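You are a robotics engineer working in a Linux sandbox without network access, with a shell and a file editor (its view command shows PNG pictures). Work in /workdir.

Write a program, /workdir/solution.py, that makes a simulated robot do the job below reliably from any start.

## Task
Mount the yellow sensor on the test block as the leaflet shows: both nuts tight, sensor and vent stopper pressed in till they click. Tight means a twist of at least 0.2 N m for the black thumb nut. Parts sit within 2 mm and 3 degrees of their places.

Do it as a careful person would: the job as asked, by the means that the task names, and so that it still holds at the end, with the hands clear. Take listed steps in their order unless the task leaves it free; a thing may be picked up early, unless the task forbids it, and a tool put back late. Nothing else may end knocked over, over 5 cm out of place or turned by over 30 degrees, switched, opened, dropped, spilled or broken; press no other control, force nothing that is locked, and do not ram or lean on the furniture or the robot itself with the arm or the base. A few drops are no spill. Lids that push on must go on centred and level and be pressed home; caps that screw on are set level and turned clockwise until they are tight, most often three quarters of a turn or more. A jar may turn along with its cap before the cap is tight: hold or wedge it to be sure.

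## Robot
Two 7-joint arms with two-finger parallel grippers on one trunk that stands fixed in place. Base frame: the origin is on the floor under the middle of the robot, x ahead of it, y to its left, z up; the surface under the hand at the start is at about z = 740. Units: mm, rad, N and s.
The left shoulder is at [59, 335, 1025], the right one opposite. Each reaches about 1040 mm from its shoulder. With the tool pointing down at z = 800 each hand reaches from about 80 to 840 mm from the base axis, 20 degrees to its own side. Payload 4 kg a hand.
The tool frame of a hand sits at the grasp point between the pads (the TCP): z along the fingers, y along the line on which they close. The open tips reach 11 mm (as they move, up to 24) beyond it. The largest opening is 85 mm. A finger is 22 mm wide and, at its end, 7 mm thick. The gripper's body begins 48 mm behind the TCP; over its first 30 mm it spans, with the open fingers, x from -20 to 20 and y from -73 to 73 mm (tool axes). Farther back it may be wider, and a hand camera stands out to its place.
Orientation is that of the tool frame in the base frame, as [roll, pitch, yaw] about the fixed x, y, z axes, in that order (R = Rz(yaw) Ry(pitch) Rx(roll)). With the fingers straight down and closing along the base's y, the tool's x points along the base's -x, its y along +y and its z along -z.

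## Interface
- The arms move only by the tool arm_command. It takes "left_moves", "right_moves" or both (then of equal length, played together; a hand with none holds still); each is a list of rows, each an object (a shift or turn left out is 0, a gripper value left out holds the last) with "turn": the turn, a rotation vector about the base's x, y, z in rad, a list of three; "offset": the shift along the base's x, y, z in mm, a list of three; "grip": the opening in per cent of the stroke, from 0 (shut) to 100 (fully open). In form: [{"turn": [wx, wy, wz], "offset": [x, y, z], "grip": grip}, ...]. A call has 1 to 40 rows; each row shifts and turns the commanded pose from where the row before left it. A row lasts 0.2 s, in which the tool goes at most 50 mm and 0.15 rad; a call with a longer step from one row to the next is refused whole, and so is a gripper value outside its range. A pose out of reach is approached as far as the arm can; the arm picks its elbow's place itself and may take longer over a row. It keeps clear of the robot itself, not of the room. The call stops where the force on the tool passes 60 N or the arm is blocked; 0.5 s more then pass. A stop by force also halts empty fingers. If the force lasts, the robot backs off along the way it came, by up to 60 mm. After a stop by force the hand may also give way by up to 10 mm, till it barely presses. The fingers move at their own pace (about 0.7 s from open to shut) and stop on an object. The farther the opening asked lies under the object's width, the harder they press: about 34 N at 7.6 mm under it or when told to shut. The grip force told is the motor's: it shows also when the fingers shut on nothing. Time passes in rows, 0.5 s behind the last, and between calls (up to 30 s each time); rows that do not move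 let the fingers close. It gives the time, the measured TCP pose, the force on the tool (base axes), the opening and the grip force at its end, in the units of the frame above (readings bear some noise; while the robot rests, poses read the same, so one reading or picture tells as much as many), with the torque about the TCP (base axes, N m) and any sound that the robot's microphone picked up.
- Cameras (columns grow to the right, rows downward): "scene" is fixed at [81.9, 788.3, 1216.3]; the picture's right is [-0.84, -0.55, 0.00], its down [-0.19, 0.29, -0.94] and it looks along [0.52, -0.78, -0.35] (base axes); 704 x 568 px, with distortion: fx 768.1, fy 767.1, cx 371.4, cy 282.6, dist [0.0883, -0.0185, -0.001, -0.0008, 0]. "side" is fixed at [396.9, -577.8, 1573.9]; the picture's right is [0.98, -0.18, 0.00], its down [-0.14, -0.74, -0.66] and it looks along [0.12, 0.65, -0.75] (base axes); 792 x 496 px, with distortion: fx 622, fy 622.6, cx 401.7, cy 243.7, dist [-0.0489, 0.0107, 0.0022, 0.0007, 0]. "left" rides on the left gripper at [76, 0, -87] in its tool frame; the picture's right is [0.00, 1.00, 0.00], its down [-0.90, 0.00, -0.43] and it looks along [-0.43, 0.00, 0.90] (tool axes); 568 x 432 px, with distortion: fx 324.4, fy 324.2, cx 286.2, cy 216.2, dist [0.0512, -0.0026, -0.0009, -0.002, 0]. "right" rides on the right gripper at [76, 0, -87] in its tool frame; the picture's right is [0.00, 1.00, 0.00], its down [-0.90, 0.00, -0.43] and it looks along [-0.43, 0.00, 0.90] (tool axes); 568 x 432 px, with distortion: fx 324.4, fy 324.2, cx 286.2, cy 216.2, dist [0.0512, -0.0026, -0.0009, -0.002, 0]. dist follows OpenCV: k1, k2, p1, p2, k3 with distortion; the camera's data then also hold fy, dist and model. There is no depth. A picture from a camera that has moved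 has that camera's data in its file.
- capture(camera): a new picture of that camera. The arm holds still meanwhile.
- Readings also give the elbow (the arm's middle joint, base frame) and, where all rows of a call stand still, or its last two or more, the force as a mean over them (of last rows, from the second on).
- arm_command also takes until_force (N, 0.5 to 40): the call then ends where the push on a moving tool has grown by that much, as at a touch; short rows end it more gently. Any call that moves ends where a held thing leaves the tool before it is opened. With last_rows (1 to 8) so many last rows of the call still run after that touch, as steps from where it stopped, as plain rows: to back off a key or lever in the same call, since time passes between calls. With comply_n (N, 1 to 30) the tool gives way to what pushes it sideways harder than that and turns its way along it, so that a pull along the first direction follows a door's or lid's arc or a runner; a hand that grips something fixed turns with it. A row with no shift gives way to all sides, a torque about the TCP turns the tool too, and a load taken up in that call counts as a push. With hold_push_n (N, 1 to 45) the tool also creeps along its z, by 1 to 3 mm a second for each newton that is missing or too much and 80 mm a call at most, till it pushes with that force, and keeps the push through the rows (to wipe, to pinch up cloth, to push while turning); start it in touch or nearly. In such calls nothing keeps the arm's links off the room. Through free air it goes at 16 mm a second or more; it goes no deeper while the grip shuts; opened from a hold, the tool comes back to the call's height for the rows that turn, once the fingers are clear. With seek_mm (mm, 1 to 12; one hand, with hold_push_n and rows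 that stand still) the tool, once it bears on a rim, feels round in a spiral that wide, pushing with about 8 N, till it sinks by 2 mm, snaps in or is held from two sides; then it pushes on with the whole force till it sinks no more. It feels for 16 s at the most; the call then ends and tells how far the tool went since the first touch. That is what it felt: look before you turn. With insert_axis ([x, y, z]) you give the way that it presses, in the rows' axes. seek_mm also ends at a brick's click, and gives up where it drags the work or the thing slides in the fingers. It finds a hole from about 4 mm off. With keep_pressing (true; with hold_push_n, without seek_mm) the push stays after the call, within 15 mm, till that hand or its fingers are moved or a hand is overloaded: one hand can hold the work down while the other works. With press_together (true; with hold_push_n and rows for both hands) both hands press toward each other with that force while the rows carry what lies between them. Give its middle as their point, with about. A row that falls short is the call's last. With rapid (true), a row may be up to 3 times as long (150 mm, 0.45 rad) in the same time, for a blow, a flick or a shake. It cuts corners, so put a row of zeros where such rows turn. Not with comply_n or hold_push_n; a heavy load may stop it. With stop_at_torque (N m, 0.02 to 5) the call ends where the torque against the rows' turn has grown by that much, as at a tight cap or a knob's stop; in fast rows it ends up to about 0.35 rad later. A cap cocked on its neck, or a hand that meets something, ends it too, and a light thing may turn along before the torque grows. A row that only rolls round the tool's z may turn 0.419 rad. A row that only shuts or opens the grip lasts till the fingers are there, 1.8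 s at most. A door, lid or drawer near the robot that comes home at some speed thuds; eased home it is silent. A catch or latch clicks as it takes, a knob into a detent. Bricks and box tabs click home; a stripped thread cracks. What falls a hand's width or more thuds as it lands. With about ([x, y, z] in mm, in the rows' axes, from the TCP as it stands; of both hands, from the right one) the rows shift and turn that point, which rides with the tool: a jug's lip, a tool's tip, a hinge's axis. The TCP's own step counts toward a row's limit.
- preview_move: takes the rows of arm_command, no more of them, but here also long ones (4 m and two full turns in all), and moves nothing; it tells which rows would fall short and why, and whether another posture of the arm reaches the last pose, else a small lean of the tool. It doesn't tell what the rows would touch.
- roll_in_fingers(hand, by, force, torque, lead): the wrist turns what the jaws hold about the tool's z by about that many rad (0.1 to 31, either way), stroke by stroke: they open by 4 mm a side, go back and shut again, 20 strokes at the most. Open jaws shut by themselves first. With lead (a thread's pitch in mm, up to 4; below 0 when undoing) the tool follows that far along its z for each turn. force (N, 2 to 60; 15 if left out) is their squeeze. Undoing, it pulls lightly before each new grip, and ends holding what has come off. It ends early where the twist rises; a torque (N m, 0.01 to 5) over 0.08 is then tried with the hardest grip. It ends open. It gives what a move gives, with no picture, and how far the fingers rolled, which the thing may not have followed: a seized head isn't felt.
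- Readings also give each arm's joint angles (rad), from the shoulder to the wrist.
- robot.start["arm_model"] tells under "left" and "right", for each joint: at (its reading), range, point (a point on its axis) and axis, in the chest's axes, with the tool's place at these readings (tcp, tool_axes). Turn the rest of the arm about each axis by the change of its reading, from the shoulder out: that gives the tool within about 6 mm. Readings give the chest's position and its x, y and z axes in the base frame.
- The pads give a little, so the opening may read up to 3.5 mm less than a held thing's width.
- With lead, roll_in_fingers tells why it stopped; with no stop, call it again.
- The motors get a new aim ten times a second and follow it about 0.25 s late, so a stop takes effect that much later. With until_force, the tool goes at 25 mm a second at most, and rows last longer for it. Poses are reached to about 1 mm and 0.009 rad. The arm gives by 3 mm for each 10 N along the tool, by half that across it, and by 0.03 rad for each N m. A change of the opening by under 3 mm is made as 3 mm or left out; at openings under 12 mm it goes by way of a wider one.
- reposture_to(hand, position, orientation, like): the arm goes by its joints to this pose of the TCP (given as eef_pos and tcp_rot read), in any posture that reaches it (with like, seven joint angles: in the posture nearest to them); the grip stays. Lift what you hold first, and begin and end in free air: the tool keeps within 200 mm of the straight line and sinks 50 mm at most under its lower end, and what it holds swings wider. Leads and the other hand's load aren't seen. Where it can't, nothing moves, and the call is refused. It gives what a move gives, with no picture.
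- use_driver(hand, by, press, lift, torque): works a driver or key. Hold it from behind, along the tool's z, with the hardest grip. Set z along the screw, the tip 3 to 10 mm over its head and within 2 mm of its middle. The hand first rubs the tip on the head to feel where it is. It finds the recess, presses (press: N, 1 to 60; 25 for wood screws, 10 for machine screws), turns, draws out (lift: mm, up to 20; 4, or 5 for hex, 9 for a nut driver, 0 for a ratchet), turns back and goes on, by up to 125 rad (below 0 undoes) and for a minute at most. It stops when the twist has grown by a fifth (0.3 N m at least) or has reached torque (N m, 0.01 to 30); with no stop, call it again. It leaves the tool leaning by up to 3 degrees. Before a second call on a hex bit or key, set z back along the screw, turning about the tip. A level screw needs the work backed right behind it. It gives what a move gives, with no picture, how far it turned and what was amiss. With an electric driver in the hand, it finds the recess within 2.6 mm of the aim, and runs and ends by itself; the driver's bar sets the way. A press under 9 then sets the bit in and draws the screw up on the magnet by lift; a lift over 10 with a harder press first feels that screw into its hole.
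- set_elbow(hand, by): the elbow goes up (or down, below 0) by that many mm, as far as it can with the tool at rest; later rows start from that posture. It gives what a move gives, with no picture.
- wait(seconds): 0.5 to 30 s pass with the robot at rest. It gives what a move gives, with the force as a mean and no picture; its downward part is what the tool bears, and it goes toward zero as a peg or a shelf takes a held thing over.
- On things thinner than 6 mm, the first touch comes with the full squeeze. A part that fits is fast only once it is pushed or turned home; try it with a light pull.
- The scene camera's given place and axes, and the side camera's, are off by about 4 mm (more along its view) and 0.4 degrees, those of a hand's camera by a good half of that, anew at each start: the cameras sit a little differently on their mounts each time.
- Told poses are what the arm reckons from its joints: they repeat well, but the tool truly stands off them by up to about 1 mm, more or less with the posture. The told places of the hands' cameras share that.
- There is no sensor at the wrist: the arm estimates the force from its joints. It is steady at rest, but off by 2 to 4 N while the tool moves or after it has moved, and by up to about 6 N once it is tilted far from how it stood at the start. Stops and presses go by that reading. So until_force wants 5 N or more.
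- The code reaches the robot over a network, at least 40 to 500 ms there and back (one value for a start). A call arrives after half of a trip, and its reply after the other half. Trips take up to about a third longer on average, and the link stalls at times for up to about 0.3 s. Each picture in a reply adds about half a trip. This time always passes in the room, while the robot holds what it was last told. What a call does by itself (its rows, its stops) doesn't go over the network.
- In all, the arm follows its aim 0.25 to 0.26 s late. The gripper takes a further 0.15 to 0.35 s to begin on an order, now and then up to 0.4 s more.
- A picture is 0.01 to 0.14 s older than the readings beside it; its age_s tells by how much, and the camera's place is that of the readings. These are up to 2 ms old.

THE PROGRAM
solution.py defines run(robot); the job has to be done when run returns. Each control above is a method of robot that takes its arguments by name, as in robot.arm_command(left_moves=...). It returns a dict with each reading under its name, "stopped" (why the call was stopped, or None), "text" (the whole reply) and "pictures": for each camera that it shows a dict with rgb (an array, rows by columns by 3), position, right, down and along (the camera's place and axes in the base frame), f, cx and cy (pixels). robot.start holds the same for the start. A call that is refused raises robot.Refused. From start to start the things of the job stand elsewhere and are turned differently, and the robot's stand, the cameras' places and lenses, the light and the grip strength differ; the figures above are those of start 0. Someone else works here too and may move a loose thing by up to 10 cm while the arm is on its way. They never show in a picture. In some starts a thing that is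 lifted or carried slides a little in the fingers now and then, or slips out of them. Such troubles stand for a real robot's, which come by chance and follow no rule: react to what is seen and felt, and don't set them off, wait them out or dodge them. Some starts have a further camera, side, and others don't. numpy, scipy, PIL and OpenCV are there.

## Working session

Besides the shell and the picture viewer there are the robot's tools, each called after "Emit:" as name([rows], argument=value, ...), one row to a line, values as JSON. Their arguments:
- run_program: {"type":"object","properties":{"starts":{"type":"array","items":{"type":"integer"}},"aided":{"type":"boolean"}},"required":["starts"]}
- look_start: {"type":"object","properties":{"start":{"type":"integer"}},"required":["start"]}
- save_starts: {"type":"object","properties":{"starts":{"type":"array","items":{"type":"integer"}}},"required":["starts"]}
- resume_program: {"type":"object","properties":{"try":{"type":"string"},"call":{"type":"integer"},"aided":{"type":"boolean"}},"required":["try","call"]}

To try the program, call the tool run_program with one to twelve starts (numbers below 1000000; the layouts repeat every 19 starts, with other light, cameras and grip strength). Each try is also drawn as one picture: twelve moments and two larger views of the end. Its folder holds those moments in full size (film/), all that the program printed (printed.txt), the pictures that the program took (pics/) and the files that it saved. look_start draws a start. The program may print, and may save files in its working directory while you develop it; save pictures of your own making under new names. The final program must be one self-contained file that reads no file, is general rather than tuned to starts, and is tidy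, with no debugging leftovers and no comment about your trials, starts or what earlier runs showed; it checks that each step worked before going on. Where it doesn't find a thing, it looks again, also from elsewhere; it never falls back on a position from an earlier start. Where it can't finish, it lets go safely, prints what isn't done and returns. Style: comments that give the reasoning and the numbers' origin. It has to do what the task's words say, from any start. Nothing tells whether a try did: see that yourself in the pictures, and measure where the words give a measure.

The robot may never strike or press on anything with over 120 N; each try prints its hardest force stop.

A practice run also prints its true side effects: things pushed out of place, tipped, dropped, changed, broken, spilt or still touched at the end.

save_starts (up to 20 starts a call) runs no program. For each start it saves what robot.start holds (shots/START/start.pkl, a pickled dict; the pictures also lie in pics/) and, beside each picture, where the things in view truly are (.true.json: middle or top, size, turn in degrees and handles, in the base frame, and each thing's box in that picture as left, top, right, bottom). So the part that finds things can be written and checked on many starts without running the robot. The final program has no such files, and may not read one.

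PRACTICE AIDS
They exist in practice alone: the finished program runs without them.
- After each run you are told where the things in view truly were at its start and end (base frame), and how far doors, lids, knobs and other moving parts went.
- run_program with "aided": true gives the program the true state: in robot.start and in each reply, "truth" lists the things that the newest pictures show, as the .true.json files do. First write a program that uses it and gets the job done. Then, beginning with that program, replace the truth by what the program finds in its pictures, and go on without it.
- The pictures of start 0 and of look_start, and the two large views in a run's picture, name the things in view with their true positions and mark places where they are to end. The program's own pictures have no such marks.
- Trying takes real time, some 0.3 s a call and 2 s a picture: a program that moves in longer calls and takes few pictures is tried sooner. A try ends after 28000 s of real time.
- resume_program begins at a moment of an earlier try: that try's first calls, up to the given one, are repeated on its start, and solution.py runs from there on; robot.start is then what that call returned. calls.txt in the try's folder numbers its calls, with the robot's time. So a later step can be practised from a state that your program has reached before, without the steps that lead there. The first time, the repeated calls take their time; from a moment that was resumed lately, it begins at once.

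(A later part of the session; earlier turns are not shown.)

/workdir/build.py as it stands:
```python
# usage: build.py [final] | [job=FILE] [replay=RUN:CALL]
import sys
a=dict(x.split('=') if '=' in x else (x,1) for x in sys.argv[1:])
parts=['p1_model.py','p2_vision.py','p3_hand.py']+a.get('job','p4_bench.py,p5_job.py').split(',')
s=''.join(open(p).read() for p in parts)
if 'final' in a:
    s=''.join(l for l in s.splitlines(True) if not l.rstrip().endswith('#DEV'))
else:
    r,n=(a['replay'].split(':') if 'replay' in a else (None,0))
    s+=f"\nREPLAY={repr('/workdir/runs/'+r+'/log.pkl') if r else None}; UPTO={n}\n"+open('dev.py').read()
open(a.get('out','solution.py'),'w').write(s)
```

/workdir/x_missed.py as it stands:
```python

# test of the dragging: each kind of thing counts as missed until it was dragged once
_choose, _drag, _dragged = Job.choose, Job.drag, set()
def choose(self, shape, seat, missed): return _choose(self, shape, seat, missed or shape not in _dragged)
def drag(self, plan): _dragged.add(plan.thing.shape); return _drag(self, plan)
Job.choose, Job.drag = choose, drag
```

```bash
cd /workdir; python3 build.py final; awk 'length>120{print FILENAME":"FNR": "length}' solution.py; python3 -c "import ast;ast.parse(open('solution.py').read())"; grep -n "say(\|REC\|tru(\|#DEV\|open(" solution.py; grep -n -i "trial\|start [0-9]\|run [0-9]\|earlier" solution.py; sed -n '/^class Job/,/def approach/p' solution.py
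```

```text
476:        def misses(trial):
477:            rows, gaps = scene(trial * spread), []
634:    improved by trial, lest a look-alike (the thing upside down, say) crowd out the true pose.
669:    earlier picture from the same pose. The arm repeats a pose to within two pixels."""
class Job(Bench):

    # ------------------------------------------------------------------------ fetching

    def choose(self, shape, seat, missed):
        """Which thing of that shape to deal with, and a plan for it if there is one. If the fingers
        have no room or have just missed it, a part that lies in its way is moved, or it is dragged out."""
        things = sorted([thing for thing in self.loose if thing.shape is shape],
                        key=lambda thing: self.block.distance(thing.middle))
        choices = [(thing, seat) for thing in things] \
            + [(other, None) for other in things[0].near(self.loose, 45) if other.shape is not STAND]
        plan = next(filter(None, itertools.starmap(self.plan, choices)), None)
        if missed or not plan:
            plan = self.drag_for(things[0]) or plan
        return plan.thing if plan else things[0], plan

    def fetch(self, shape, seat, near):
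        """Take up a thing of that shape with a hold that suits the seat; return the plan for it.
        With no seat, put it aside. If one is missing, it is looked for near that point first."""
        looked, missed = set(), False
        for _ in range(30):
            while self.count(shape) < WANTED[shape]:
                self.search(shape, near)
            thing, plan = self.choose(shape, seat, missed)
            hand = plan.hand if plan else self.hand_by(thing.middle)
            if (hand, thing) not in looked:
                looked.add((hand, thing))
                self.check(hand, thing, yaw_and_lean(plan.pick)[0] if plan else 0)
                continue
            if not plan:
                raise Trouble(f'the {shape.name} lies where no hand can take it')
            looked, missed = set(), False
            if not plan.hold:
                self.drag(plan)
            elif not self.pick(plan):
                missed = True
            elif not plan.stage:
                return plan
            else:
                self.put_down(plan)
                if seat is None and thing.shape is shape:
                    return plan
        raise Trouble(f'the {shape.name} could not be picked up')

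    def drag(self, plan):
        """Bear on the thing with the shut fingers, draw it along, and see where it has got to.
        Their pads grip better than the table does; 8 N is twice the error of the force reading."""
        hand, thing, way = plan.hand, plan.thing, (plan.place - plan.pick)[:3, 3]
        if self.travel(hand, shifted(plan.pick, 25 * UP), 0):
            hand.move(shifted(plan.pick, 4 * UP), step=10)
            hand.command([{}] * 5 + [{'offset': (way / 8).tolist()}] * 8, hold_push_n=8)
            hand.rise(30, step=4)
        self.loose.remove(thing)
        self.find(thing.shape, thing.middle + 0.7 * way)

    def approach(self, plan):
```

```bash
cd /workdir; ls; cp solution.py /tmp/cur.py; python3 build.py final; cmp solution.py /tmp/cur.py && echo same; wc solution.py
```

```text
build.py
cal0.npy
cal1.py
cal13.npy
cal2.py
cal3.py
cal4.py
collect.py
dev.py
ed.py
geo.py
lib.py
mont.py
obs
off.py
old
old2
old3
old4
ortho0.py
p1_model.py
p2_vision.py
p3_hand.py
p4_bench.py
p5_job.py
pics
replay.py
runs
shots
show_starts.py
sm.py
solution.py
start0
t1.py
t2.py
t3.py
t4.py
t5.py
t_cal.py
t_cal2.py
t_cal3.py
t_cal4.py
t_cand.py
t_cand2.py
t_clut.py
t_det0.py
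t_det0_old.py
t_dims.py
t_dims2.py
t_draw.py
t_drop0.py
t_drop1.py
t_drop2.py
t_drop3.py
t_dump.py
t_elbow.py
t_ex2.py
t_ex3.py
t_ex4.py
t_exam.py
t_flip.py
t_gap.py
t_green.py
t_hand.py
t_moved.py
t_nut.py
t_pad.py
t_plan.py
t_plan2.py
t_ring.py
t_shove.py
t_sits.py
t_sits2.py
t_surv.py
t_tight.py
tj.py
tr.py
truth_all.py
v
vis0.py
x_cal.py
x_clamp.py
x_drag.py
x_drop.py
x_leaf.py
x_missed.py
x_prev.py
x_retight.py
x_rim.py
x_show.py
x_slip.py
x_survey.py
x_torq.py
x_undo.py
same
 1751 12029 93053 solution.py
```

Emit:
run_program(starts=[100,101,102,103,104,105,106,107,108,109])

```text
start 100: the program ran to its end; ended at 1130 s after 453 calls; force stops 0; side effects: none; picture: runs/060_start100/film.png
truly, at the start (base frame, mm): centring ring middle [624.0, 202.0, 745.0], turned -79.0 degrees; adapter flange middle [776.0, 19.0, 755.0], turned -10.0 degrees; claw clamp middle [740.0, -74.0, 749.0], turned -138.0 degrees; claw clamp middle [531.0, 32.0, 749.0], turned 2.0 degrees; black thumb nut middle [525.0, -162.0, 748.0], turned -97.0 degrees; black thumb nut middle [624.0, -293.0, 748.0], turned -17.0 degrees; yellow sensor middle [785.0, 267.0, 756.0], turned 168.0 degrees; vent stopper middle [692.0, 283.0, 749.0], turned -176.0 degrees; sensor stand middle [770.0, 140.0, 751.0], turned -90.0 degrees
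truly, at the end (base frame, mm): centring ring middle [630.0, 30.0, 776.0], turned -94.0 degrees; adapter flange middle [631.0, 30.0, 793.0], turned 49.0 degrees; claw clamp middle [630.0, -5.0, 783.0], turned -90.0 degrees; claw clamp middle [630.0, 66.0, 783.0], turned 90.0 degrees; black thumb nut middle [630.0, 72.0, 800.0], turned -101.0 degrees; black thumb nut middle [630.0, -12.0, 800.0], turned -39.0 degrees; yellow sensor middle [631.0, 30.0, 832.0], turned -124.0 degrees; vent stopper middle [630.0, -62.0, 776.0], turned -107.0 degrees; silver end plate middle [480.0, -660.0, 755.0], turned -90.0 degrees; red scrap tray middle [660.0, 510.0, 754.0], turned -90.0 degrees; black middle plate middle [480.0, -780.0, 745.0], turned -90.0 degrees

start 101: the program ran to its end; ended at 1113 s after 477 calls; force stops 0; side effects: none; picture: runs/060_start101/film.png
truly, at the start (base frame, mm): centring ring middle [520.0, 88.0, 745.0], turned 36.0 degrees; adapter flange middle [725.0, 244.0, 755.0], turned -59.0 degrees; claw clamp middle [736.0, -82.0, 749.0], turned -116.0 degrees; claw clamp middle [766.0, -158.0, 749.0], turned -99.0 degrees; black thumb nut middle [511.0, -179.0, 748.0], turned 112.0 degrees; black thumb nut middle [729.0, -215.0, 748.0], turned 132.0 degrees; yellow sensor middle [537.0, 167.0, 756.0], turned 8.0 degrees; vent stopper middle [766.0, 1.0, 749.0], turned -83.0 degrees; sensor stand middle [770.0, 90.0, 751.0], turned -90.0 degrees; red scrap tray middle [660.0, 460.0, 754.0], turned -90.0 degrees
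truly, at the end (base frame, mm): centring ring middle [630.0, -20.0, 776.0], turned 21.0 degrees; adapter flange middle [631.0, -20.0, 793.0], turned -75.0 degrees; claw clamp middle [630.0, 16.0, 783.0], turned 90.0 degrees; claw clamp middle [630.0, -56.0, 783.0], turned -90.0 degrees; black thumb nut middle [630.0, 22.0, 800.0], turned 105.0 degrees; black thumb nut middle [630.0, -62.0, 800.0], turned 96.0 degrees; yellow sensor middle [631.0, -20.0, 832.0], turned -134.0 degrees; vent stopper middle [630.0, -112.0, 776.0], turned -174.0 degrees; silver end plate middle [480.0, -710.0, 755.0], turned -90.0 degrees

start 102: the program ran to its end; ended at 1101 s after 419 calls; force stops 0; side effects: none; picture: runs/060_start102/film.png
truly, at the start (base frame, mm): centring ring middle [590.0, 167.0, 745.0], turned 175.0 degrees; adapter flange middle [480.0, 67.0, 755.0], turned -51.0 degrees; claw clamp middle [431.0, -180.0, 749.0], turned 63.0 degrees; claw clamp middle [378.0, -332.0, 749.0], turned 10.0 degrees; black thumb nut middle [666.0, -169.0, 748.0], turned 77.0 degrees; black thumb nut middle [621.0, -348.0, 748.0], turned -4.0 degrees; yellow sensor middle [674.0, 98.0, 756.0], turned -125.0 degrees; vent stopper middle [789.0, -98.0, 749.0], turned -174.0 degrees; red scrap tray middle [610.0, 360.0, 754.0], turned -90.0 degrees
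truly, at the end (base frame, mm): centring ring middle [580.0, -120.0, 776.0], turned 125.0 degrees; adapter flange middle [580.0, -120.0, 793.0], turned -81.0 degrees; claw clamp middle [580.0, -84.0, 783.0], turned 90.0 degrees; claw clamp middle [580.0, -156.0, 783.0], turned -90.0 degrees; black thumb nut middle [580.0, -78.0, 800.0], turned 44.0 degrees; black thumb nut middle [580.0, -162.0, 800.0], turned -14.0 degrees; yellow sensor middle [580.0, -120.0, 832.0], turned 75.0 degrees; vent stopper middle [580.0, -212.0, 776.0], turned -74.0 degrees; red scrap tray middle [610.0, 360.0, 754.0], turned -90.0 degrees; new filter element middle [600.0, 720.0, 768.0], turned -90.0 degrees; silver end plate middle [430.0, -810.0, 755.0], turned -90.0 degrees

start 103: the program ran to its end; ended at 1050 s after 477 calls; force stops 0; side effects: none; picture: runs/060_start103/film.png
truly, at the start (base frame, mm): centring ring middle [633.0, 76.0, 745.0], turned -32.0 degrees; adapter flange middle [392.0, -75.0, 755.0], turned 51.0 degrees; claw clamp middle [586.0, -263.0, 749.0], turned 163.0 degrees; claw clamp middle [633.0, -351.0, 749.0], turned -137.0 degrees; black thumb nut middle [698.0, -104.0, 748.0], turned 37.0 degrees; black thumb nut middle [733.0, -263.0, 748.0], turned 70.0 degrees; yellow sensor middle [538.0, 179.0, 756.0], turned -121.0 degrees; vent stopper middle [680.0, 182.0, 749.0], turned -11.0 degrees
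truly, at the end (base frame, mm): centring ring middle [580.0, -70.0, 776.0], turned -47.0 degrees; adapter flange middle [581.0, -70.0, 793.0], turned 66.0 degrees; claw clamp middle [580.0, -34.0, 783.0], turned 91.0 degrees; claw clamp middle [580.0, -105.0, 783.0], turned -89.0 degrees; black thumb nut middle [580.0, -28.0, 800.0], turned -2.0 degrees; black thumb nut middle [580.0, -112.0, 800.0], turned 65.0 degrees; yellow sensor middle [581.0, -70.0, 832.0], turned 60.0 degrees; vent stopper middle [464.0, 318.0, 749.0], turned -84.0 degrees; red scrap tray middle [610.0, 410.0, 754.0], turned -90.0 degrees; silver end plate middle [430.0, -760.0, 755.0], turned -90.0 degrees; new filter element middle [600.0, 770.0, 768.0], turned -90.0 degrees
Stopped: the vent stopper was not found. Not mounted: vent stopper

start 104: the program ran to its end; ended at 1021 s after 427 calls; force stops 0; side effects: none; picture: runs/060_start104/film.png
truly, at the start (base frame, mm): centring ring middle [434.0, 8.0, 745.0], turned -13.0 degrees; adapter flange middle [745.0, -23.0, 755.0], turned -127.0 degrees; claw clamp middle [594.0, -147.0, 749.0], turned -4.0 degrees; claw clamp middle [481.0, -153.0, 749.0], turned -120.0 degrees; black thumb nut middle [715.0, -188.0, 748.0], turned 1.0 degrees; black thumb nut middle [684.0, -119.0, 748.0], turned 122.0 degrees; yellow sensor middle [814.0, 275.0, 756.0], turned -110.0 degrees; vent stopper middle [461.0, 201.0, 749.0], turned 49.0 degrees; sensor stand middle [720.0, 140.0, 751.0], turned -90.0 degrees; red scrap tray middle [610.0, 510.0, 754.0], turned -90.0 degrees
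truly, at the end (base frame, mm): centring ring middle [580.0, 30.0, 776.0], turned -2.0 degrees; adapter flange middle [580.0, 30.0, 793.0], turned -67.0 degrees; claw clamp middle [580.0, 66.0, 783.0], turned 90.0 degrees; claw clamp middle [580.0, -5.0, 783.0], turned -90.0 degrees; black thumb nut middle [580.0, -12.0, 800.0], turned -18.0 degrees; black thumb nut middle [580.0, 72.0, 800.0], turned 120.0 degrees; yellow sensor middle [580.0, 30.0, 832.0], turned 50.0 degrees; vent stopper middle [580.0, -62.0, 776.0], turned -133.0 degrees; silver end plate middle [430.0, -660.0, 755.0], turned -90.0 degrees; red scrap tray middle [610.0, 510.0, 754.0], turned -90.0 degrees; black middle plate middle [430.0, -780.0, 745.0], turned -90.0 degrees; thin stator middle [530.0, -780.0, 749.0], turned -90.0 degrees

start 105: the program ran to its end; ended at 1086 s after 448 calls; force stops 0; side effects: none; picture: runs/060_start105/film.png
truly, at the start (base frame, mm): centring ring middle [434.0, -46.0, 745.0], turned -161.0 degrees; adapter flange middle [461.0, 231.0, 755.0], turned -171.0 degrees; claw clamp middle [454.0, 52.0, 749.0], turned 65.0 degrees; claw clamp middle [705.0, 91.0, 749.0], turned 150.0 degrees; black thumb nut middle [451.0, 120.0, 748.0], turned -122.0 degrees; black thumb nut middle [731.0, -153.0, 748.0], turned -98.0 degrees; yellow sensor middle [574.0, 241.0, 756.0], turned 74.0 degrees; vent stopper middle [647.0, 160.0, 749.0], turned -166.0 degrees; red scrap tray middle [610.0, 510.0, 754.0], turned -90.0 degrees; sensor stand middle [693.0, 216.0, 751.0], turned -97.0 degrees; sensor leaflet middle [889.0, 62.0, 873.0], turned -88.0 degrees
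truly, at the end (base frame, mm): centring ring middle [580.0, 30.0, 776.0], turned -150.0 degrees; adapter flange middle [580.0, 30.0, 793.0], turned 174.0 degrees; claw clamp middle [580.0, -6.0, 783.0], turned -90.0 degrees; claw clamp middle [580.0, 67.0, 783.0], turned 90.0 degrees; black thumb nut middle [580.0, 72.0, 800.0], turned -157.0 degrees; black thumb nut middle [580.0, -12.0, 800.0], turned -123.0 degrees; yellow sensor middle [580.0, 30.0, 832.0], turned -117.0 degrees; vent stopper middle [580.0, -62.0, 776.0], turned -124.0 degrees; silver end plate middle [430.0, -660.0, 755.0], turned -90.0 degrees; red scrap tray middle [610.0, 510.0, 754.0], turned -90.0 degrees; black middle plate middle [430.0, -780.0, 745.0], turned -90.0 degrees; thin stator middle [530.0, -780.0, 749.0], turned -90.0 degrees

start 106: the program ran to its end; ended at 1081 s after 413 calls; force stops 0; side effects: none; picture: runs/060_start106/film.png
truly, at the start (base frame, mm): centring ring middle [431.0, 70.0, 745.0], turned 172.0 degrees; adapter flange middle [533.0, 308.0, 755.0], turned -131.0 degrees; claw clamp middle [376.0, -128.0, 749.0], turned 61.0 degrees; claw clamp middle [575.0, -195.0, 749.0], turned -109.0 degrees; black thumb nut middle [596.0, 193.0, 748.0], turned 38.0 degrees; black thumb nut middle [707.0, -216.0, 748.0], turned -127.0 degrees; yellow sensor middle [731.0, -49.0, 756.0], turned -38.0 degrees; vent stopper middle [714.0, 216.0, 749.0], turned 133.0 degrees; sensor stand middle [720.0, 140.0, 751.0], turned -90.0 degrees
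truly, at the end (base frame, mm): centring ring middle [580.0, 30.0, 776.0], turned 157.0 degrees; adapter flange middle [580.0, 30.0, 793.0], turned -160.0 degrees; claw clamp middle [580.0, -5.0, 783.0], turned -90.0 degrees; claw clamp middle [580.0, 67.0, 783.0], turned 91.0 degrees; black thumb nut middle [580.0, 72.0, 800.0], turned 0.0 degrees; black thumb nut middle [580.0, -12.0, 800.0], turned -176.0 degrees; yellow sensor middle [580.0, 30.0, 832.0], turned 102.0 degrees; vent stopper middle [580.0, -62.0, 776.0], turned -151.0 degrees; silver end plate middle [430.0, -660.0, 755.0], turned -90.0 degrees; red scrap tray middle [610.0, 510.0, 754.0], turned -90.0 degrees; black middle plate middle [430.0, -780.0, 745.0], turned -90.0 degrees; thin stator middle [530.0, -780.0, 749.0], turned -90.0 degrees

start 107: the program ran to its end; ended at 1030 s after 433 calls; force stops 0; side effects: none; picture: runs/060_start107/film.png
truly, at the start (base frame, mm): centring ring middle [690.0, 370.0, 745.0], turned -87.0 degrees; adapter flange middle [518.0, 356.0, 755.0], turned -83.0 degrees; claw clamp middle [429.0, 22.0, 749.0], turned -112.0 degrees; claw clamp middle [807.0, -198.0, 749.0], turned 107.0 degrees; black thumb nut middle [593.0, -109.0, 748.0], turned -7.0 degrees; black thumb nut middle [468.0, -61.0, 748.0], turned -85.0 degrees; yellow sensor middle [421.0, 229.0, 756.0], turned 167.0 degrees; vent stopper middle [658.0, -31.0, 749.0], turned -95.0 degrees; sensor stand middle [720.0, 190.0, 751.0], turned -90.0 degrees; red scrap tray middle [610.0, 560.0, 754.0], turned -90.0 degrees
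truly, at the end (base frame, mm): centring ring middle [581.0, 80.0, 776.0], turned -117.0 degrees; adapter flange middle [581.0, 81.0, 793.0], turned -111.0 degrees; claw clamp middle [580.0, 116.0, 783.0], turned 90.0 degrees; claw clamp middle [579.0, 44.0, 783.0], turned -90.0 degrees; black thumb nut middle [580.0, 122.0, 800.0], turned -17.0 degrees; black thumb nut middle [580.0, 38.0, 800.0], turned -111.0 degrees; yellow sensor middle [581.0, 81.0, 832.0], turned -147.0 degrees; vent stopper middle [580.0, -12.0, 776.0], turned -143.0 degrees; silver end plate middle [430.0, -610.0, 755.0], turned -90.0 degrees; red scrap tray middle [610.0, 560.0, 754.0], turned -90.0 degrees; black middle plate middle [430.0, -730.0, 745.0], turned -90.0 degrees; thin stator middle [530.0, -730.0, 749.0], turned -90.0 degrees; thick stator middle [630.0, -730.0, 753.0], turned -90.0 degrees

start 108: the program ran to its end; ended at 1023 s after 440 calls; force stops 0; side effects: none; picture: runs/060_start108/film.png
truly, at the start (base frame, mm): centring ring middle [485.0, -38.0, 745.0], turned -113.0 degrees; adapter flange middle [592.0, 153.0, 755.0], turned -120.0 degrees; claw clamp middle [683.0, -302.0, 749.0], turned -113.0 degrees; claw clamp middle [784.0, -278.0, 749.0], turned 86.0 degrees; black thumb nut middle [712.0, -143.0, 748.0], turned -58.0 degrees; black thumb nut middle [563.0, -247.0, 748.0], turned 179.0 degrees; yellow sensor middle [663.0, 251.0, 756.0], turned -74.0 degrees; vent stopper middle [717.0, 1.0, 749.0], turned 62.0 degrees; sensor stand middle [770.0, 90.0, 751.0], turned -90.0 degrees
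truly, at the end (base frame, mm): centring ring middle [630.0, -21.0, 776.0], turned -127.0 degrees; adapter flange middle [630.0, -21.0, 793.0], turned -135.0 degrees; claw clamp middle [630.0, 17.0, 783.0], turned 90.0 degrees; claw clamp middle [630.0, -57.0, 783.0], turned -90.0 degrees; black thumb nut middle [630.0, 22.0, 800.0], turned -109.0 degrees; black thumb nut middle [630.0, -62.0, 800.0], turned 162.0 degrees; yellow sensor middle [630.0, -21.0, 832.0], turned 75.0 degrees; vent stopper middle [630.0, -112.0, 776.0], turned -125.0 degrees; silver end plate middle [480.0, -710.0, 755.0], turned -90.0 degrees; red scrap tray middle [660.0, 460.0, 754.0], turned -90.0 degrees

start 109: the program ran to its end; ended at 1175 s after 417 calls; force stops 0; side effects: none; picture: runs/060_start109/film.png
truly, at the start (base frame, mm): centring ring middle [453.0, 97.0, 745.0], turned 58.0 degrees; adapter flange middle [562.0, 121.0, 755.0], turned 115.0 degrees; claw clamp middle [696.0, -91.0, 749.0], turned -168.0 degrees; claw clamp middle [699.0, -272.0, 749.0], turned 121.0 degrees; black thumb nut middle [598.0, -332.0, 748.0], turned 177.0 degrees; black thumb nut middle [473.0, -156.0, 748.0], turned 112.0 degrees; yellow sensor middle [660.0, 241.0, 756.0], turned 103.0 degrees; vent stopper middle [713.0, 145.0, 749.0], turned 142.0 degrees; red scrap tray middle [610.0, 410.0, 754.0], turned -90.0 degrees; sensor stand middle [720.0, 40.0, 751.0], turned -90.0 degrees
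truly, at the end (base frame, mm): centring ring middle [580.0, -70.0, 776.0], turned 44.0 degrees; adapter flange middle [581.0, -69.0, 793.0], turned 100.0 degrees; claw clamp middle [580.0, -34.0, 783.0], turned 90.0 degrees; claw clamp middle [580.0, -106.0, 783.0], turned -90.0 degrees; black thumb nut middle [580.0, -112.0, 800.0], turned 158.0 degrees; black thumb nut middle [580.0, -28.0, 800.0], turned 78.0 degrees; yellow sensor middle [581.0, -69.0, 832.0], turned -86.0 degrees; vent stopper middle [580.0, -162.0, 776.0], turned -167.0 degrees; red scrap tray middle [610.0, 410.0, 754.0], turned -90.0 degrees; silver end plate middle [430.0, -760.0, 755.0], turned -90.0 degrees; new filter element middle [600.0, 770.0, 768.0], turned -90.0 degrees
```

View /workdir/runs/060_start103/film.png

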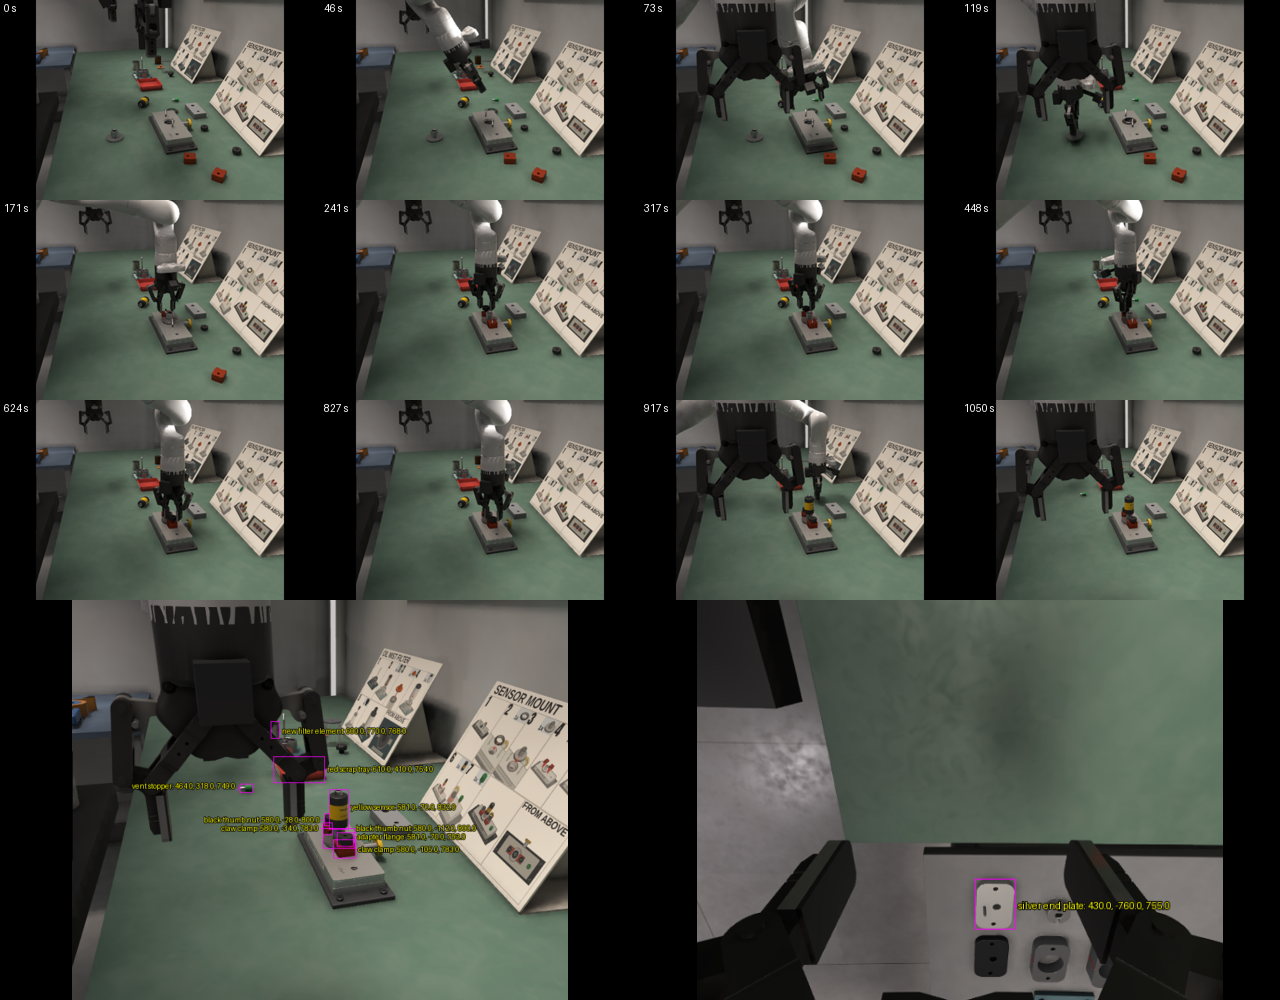

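```bash
cd /workdir; ls runs/060_start103 runs/060_start103/pics | tail -80; cat runs/060_start103/printed.txt; tail -110 runs/060_start103/calls.txt | cut -c1-220
```

```text
205_right.json
205_right.png
214_right.json
214_right.png
289_right.json
289_right.png
292_right.json
292_right.png
303_right.json
303_right.png
308_right.json
308_right.png
311_right.json
311_right.png
314_right.json
314_right.png
323_right.json
323_right.png
396_right.json
396_right.png
401_left.json
401_left.png
405_left.json
405_left.png
414_left.json
414_left.png
421_left.json
421_left.png
430_left.json
430_left.png
433_left.json
433_left.png
436_left.json
436_left.png
446_left.json
446_left.png
453_left.json
453_left.png
456_left.json
456_left.png
459_left.json
459_left.png
462_left.json
462_left.png
465_left.json
465_left.png
468_left.json
468_left.png
471_left.json
471_left.png
474_left.json
474_left.png
480_right.json
480_right.png
483_right.json
483_right.png
486_right.json
486_right.png
489_right.json
489_right.png
492_right.json
492_right.png
495_right.json
495_right.png
498_right.json
498_right.png
505_left.json
505_left.png
508_left.json
508_left.png
514_left.json
514_left.png
517_left.json
517_left.png
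520_left.json
520_left.png
525_right.json
525_right.png
528_right.json
528_right.png
Stopped: the vent stopper was not found. Not mounted: vent stopper
368 888.2 s arm_command
369 888.2 s preview_move
370 890.8 s arm_command
371 890.9 s capture
372 891.2 s preview_move
373 892.2 s arm_command
374 893.2 s arm_command
375 895.4 s arm_command
376 897.5 s arm_command
377 899.0 s arm_command
378 899.0 s preview_move
379 900.3 s arm_command
380 900.3 s capture
381 901.1 s preview_move
382 907.0 s arm_command
383 907.1 s capture
384 907.2 s preview_move
385 910.3 s arm_command
386 910.3 s capture
387 911.0 s preview_move
388 912.5 s arm_command
389 912.6 s preview_move
390 914.8 s arm_command
391 916.1 s arm_command
392 917.3 s arm_command
393 917.4 s preview_move
394 920.4 s arm_command
395 920.5 s capture
396 921.4 s arm_command
397 923.0 s arm_command
398 924.1 s arm_command
399 925.3 s arm_command
400 925.5 s preview_move
401 928.8 s arm_command
402 928.9 s capture
403 929.0 s preview_move
404 932.0 s arm_command
405 932.1 s capture
406 932.6 s preview_move
407 935.8 s arm_command
408 935.9 s capture
409 936.4 s preview_move
410 938.7 s arm_command
411 938.8 s capture
412 938.9 s preview_move
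413 944.2 s arm_command
414 944.3 s capture
415 954.6 s preview_move
416 959.9 s arm_command
417 960.0 s capture
418 960.4 s preview_move
419 962.2 s arm_command
420 962.2 s capture
421 962.6 s preview_move
422 965.0 s arm_command
423 965.1 s capture
424 965.5 s preview_move
425 970.7 s arm_command
426 970.8 s preview_move
427 973.8 s arm_command
428 973.8 s capture
429 974.2 s preview_move
430 976.0 s arm_command
431 976.0 s capture
432 976.5 s preview_move
433 978.3 s arm_command
434 978.3 s capture
435 978.7 s preview_move
436 981.4 s arm_command
437 981.4 s capture
438 981.8 s preview_move
439 986.1 s arm_command
440 986.2 s capture
441 986.6 s preview_move
442 993.4 s arm_command
443 993.5 s capture
444 993.9 s preview_move
445 997.9 s arm_command
446 998.0 s capture
447 998.3 s preview_move
448 1004.4 s arm_command
449 1005.2 s arm_command
450 1006.0 s arm_command
451 1006.1 s preview_move
452 1011.3 s arm_command
453 1011.4 s capture
454 1011.8 s preview_move
455 1015.2 s arm_command
456 1015.2 s capture
457 1015.7 s preview_move
458 1022.6 s arm_command
459 1023.4 s arm_command
460 1024.1 s arm_command
461 1024.2 s capture
462 1024.6 s preview_move
463 1028.2 s arm_command
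464 1028.3 s capture
465 1028.5 s preview_move
466 1030.8 s arm_command
467 1030.8 s capture
468 1031.1 s preview_move
469 1036.5 s arm_command
470 1036.7 s preview_move
471 1042.1 s arm_command
472 1042.2 s capture
473 1042.4 s preview_move
474 1044.6 s arm_command
475 1044.7 s capture
476 1045.0 s preview_move
477 1050.3 s arm_command
```

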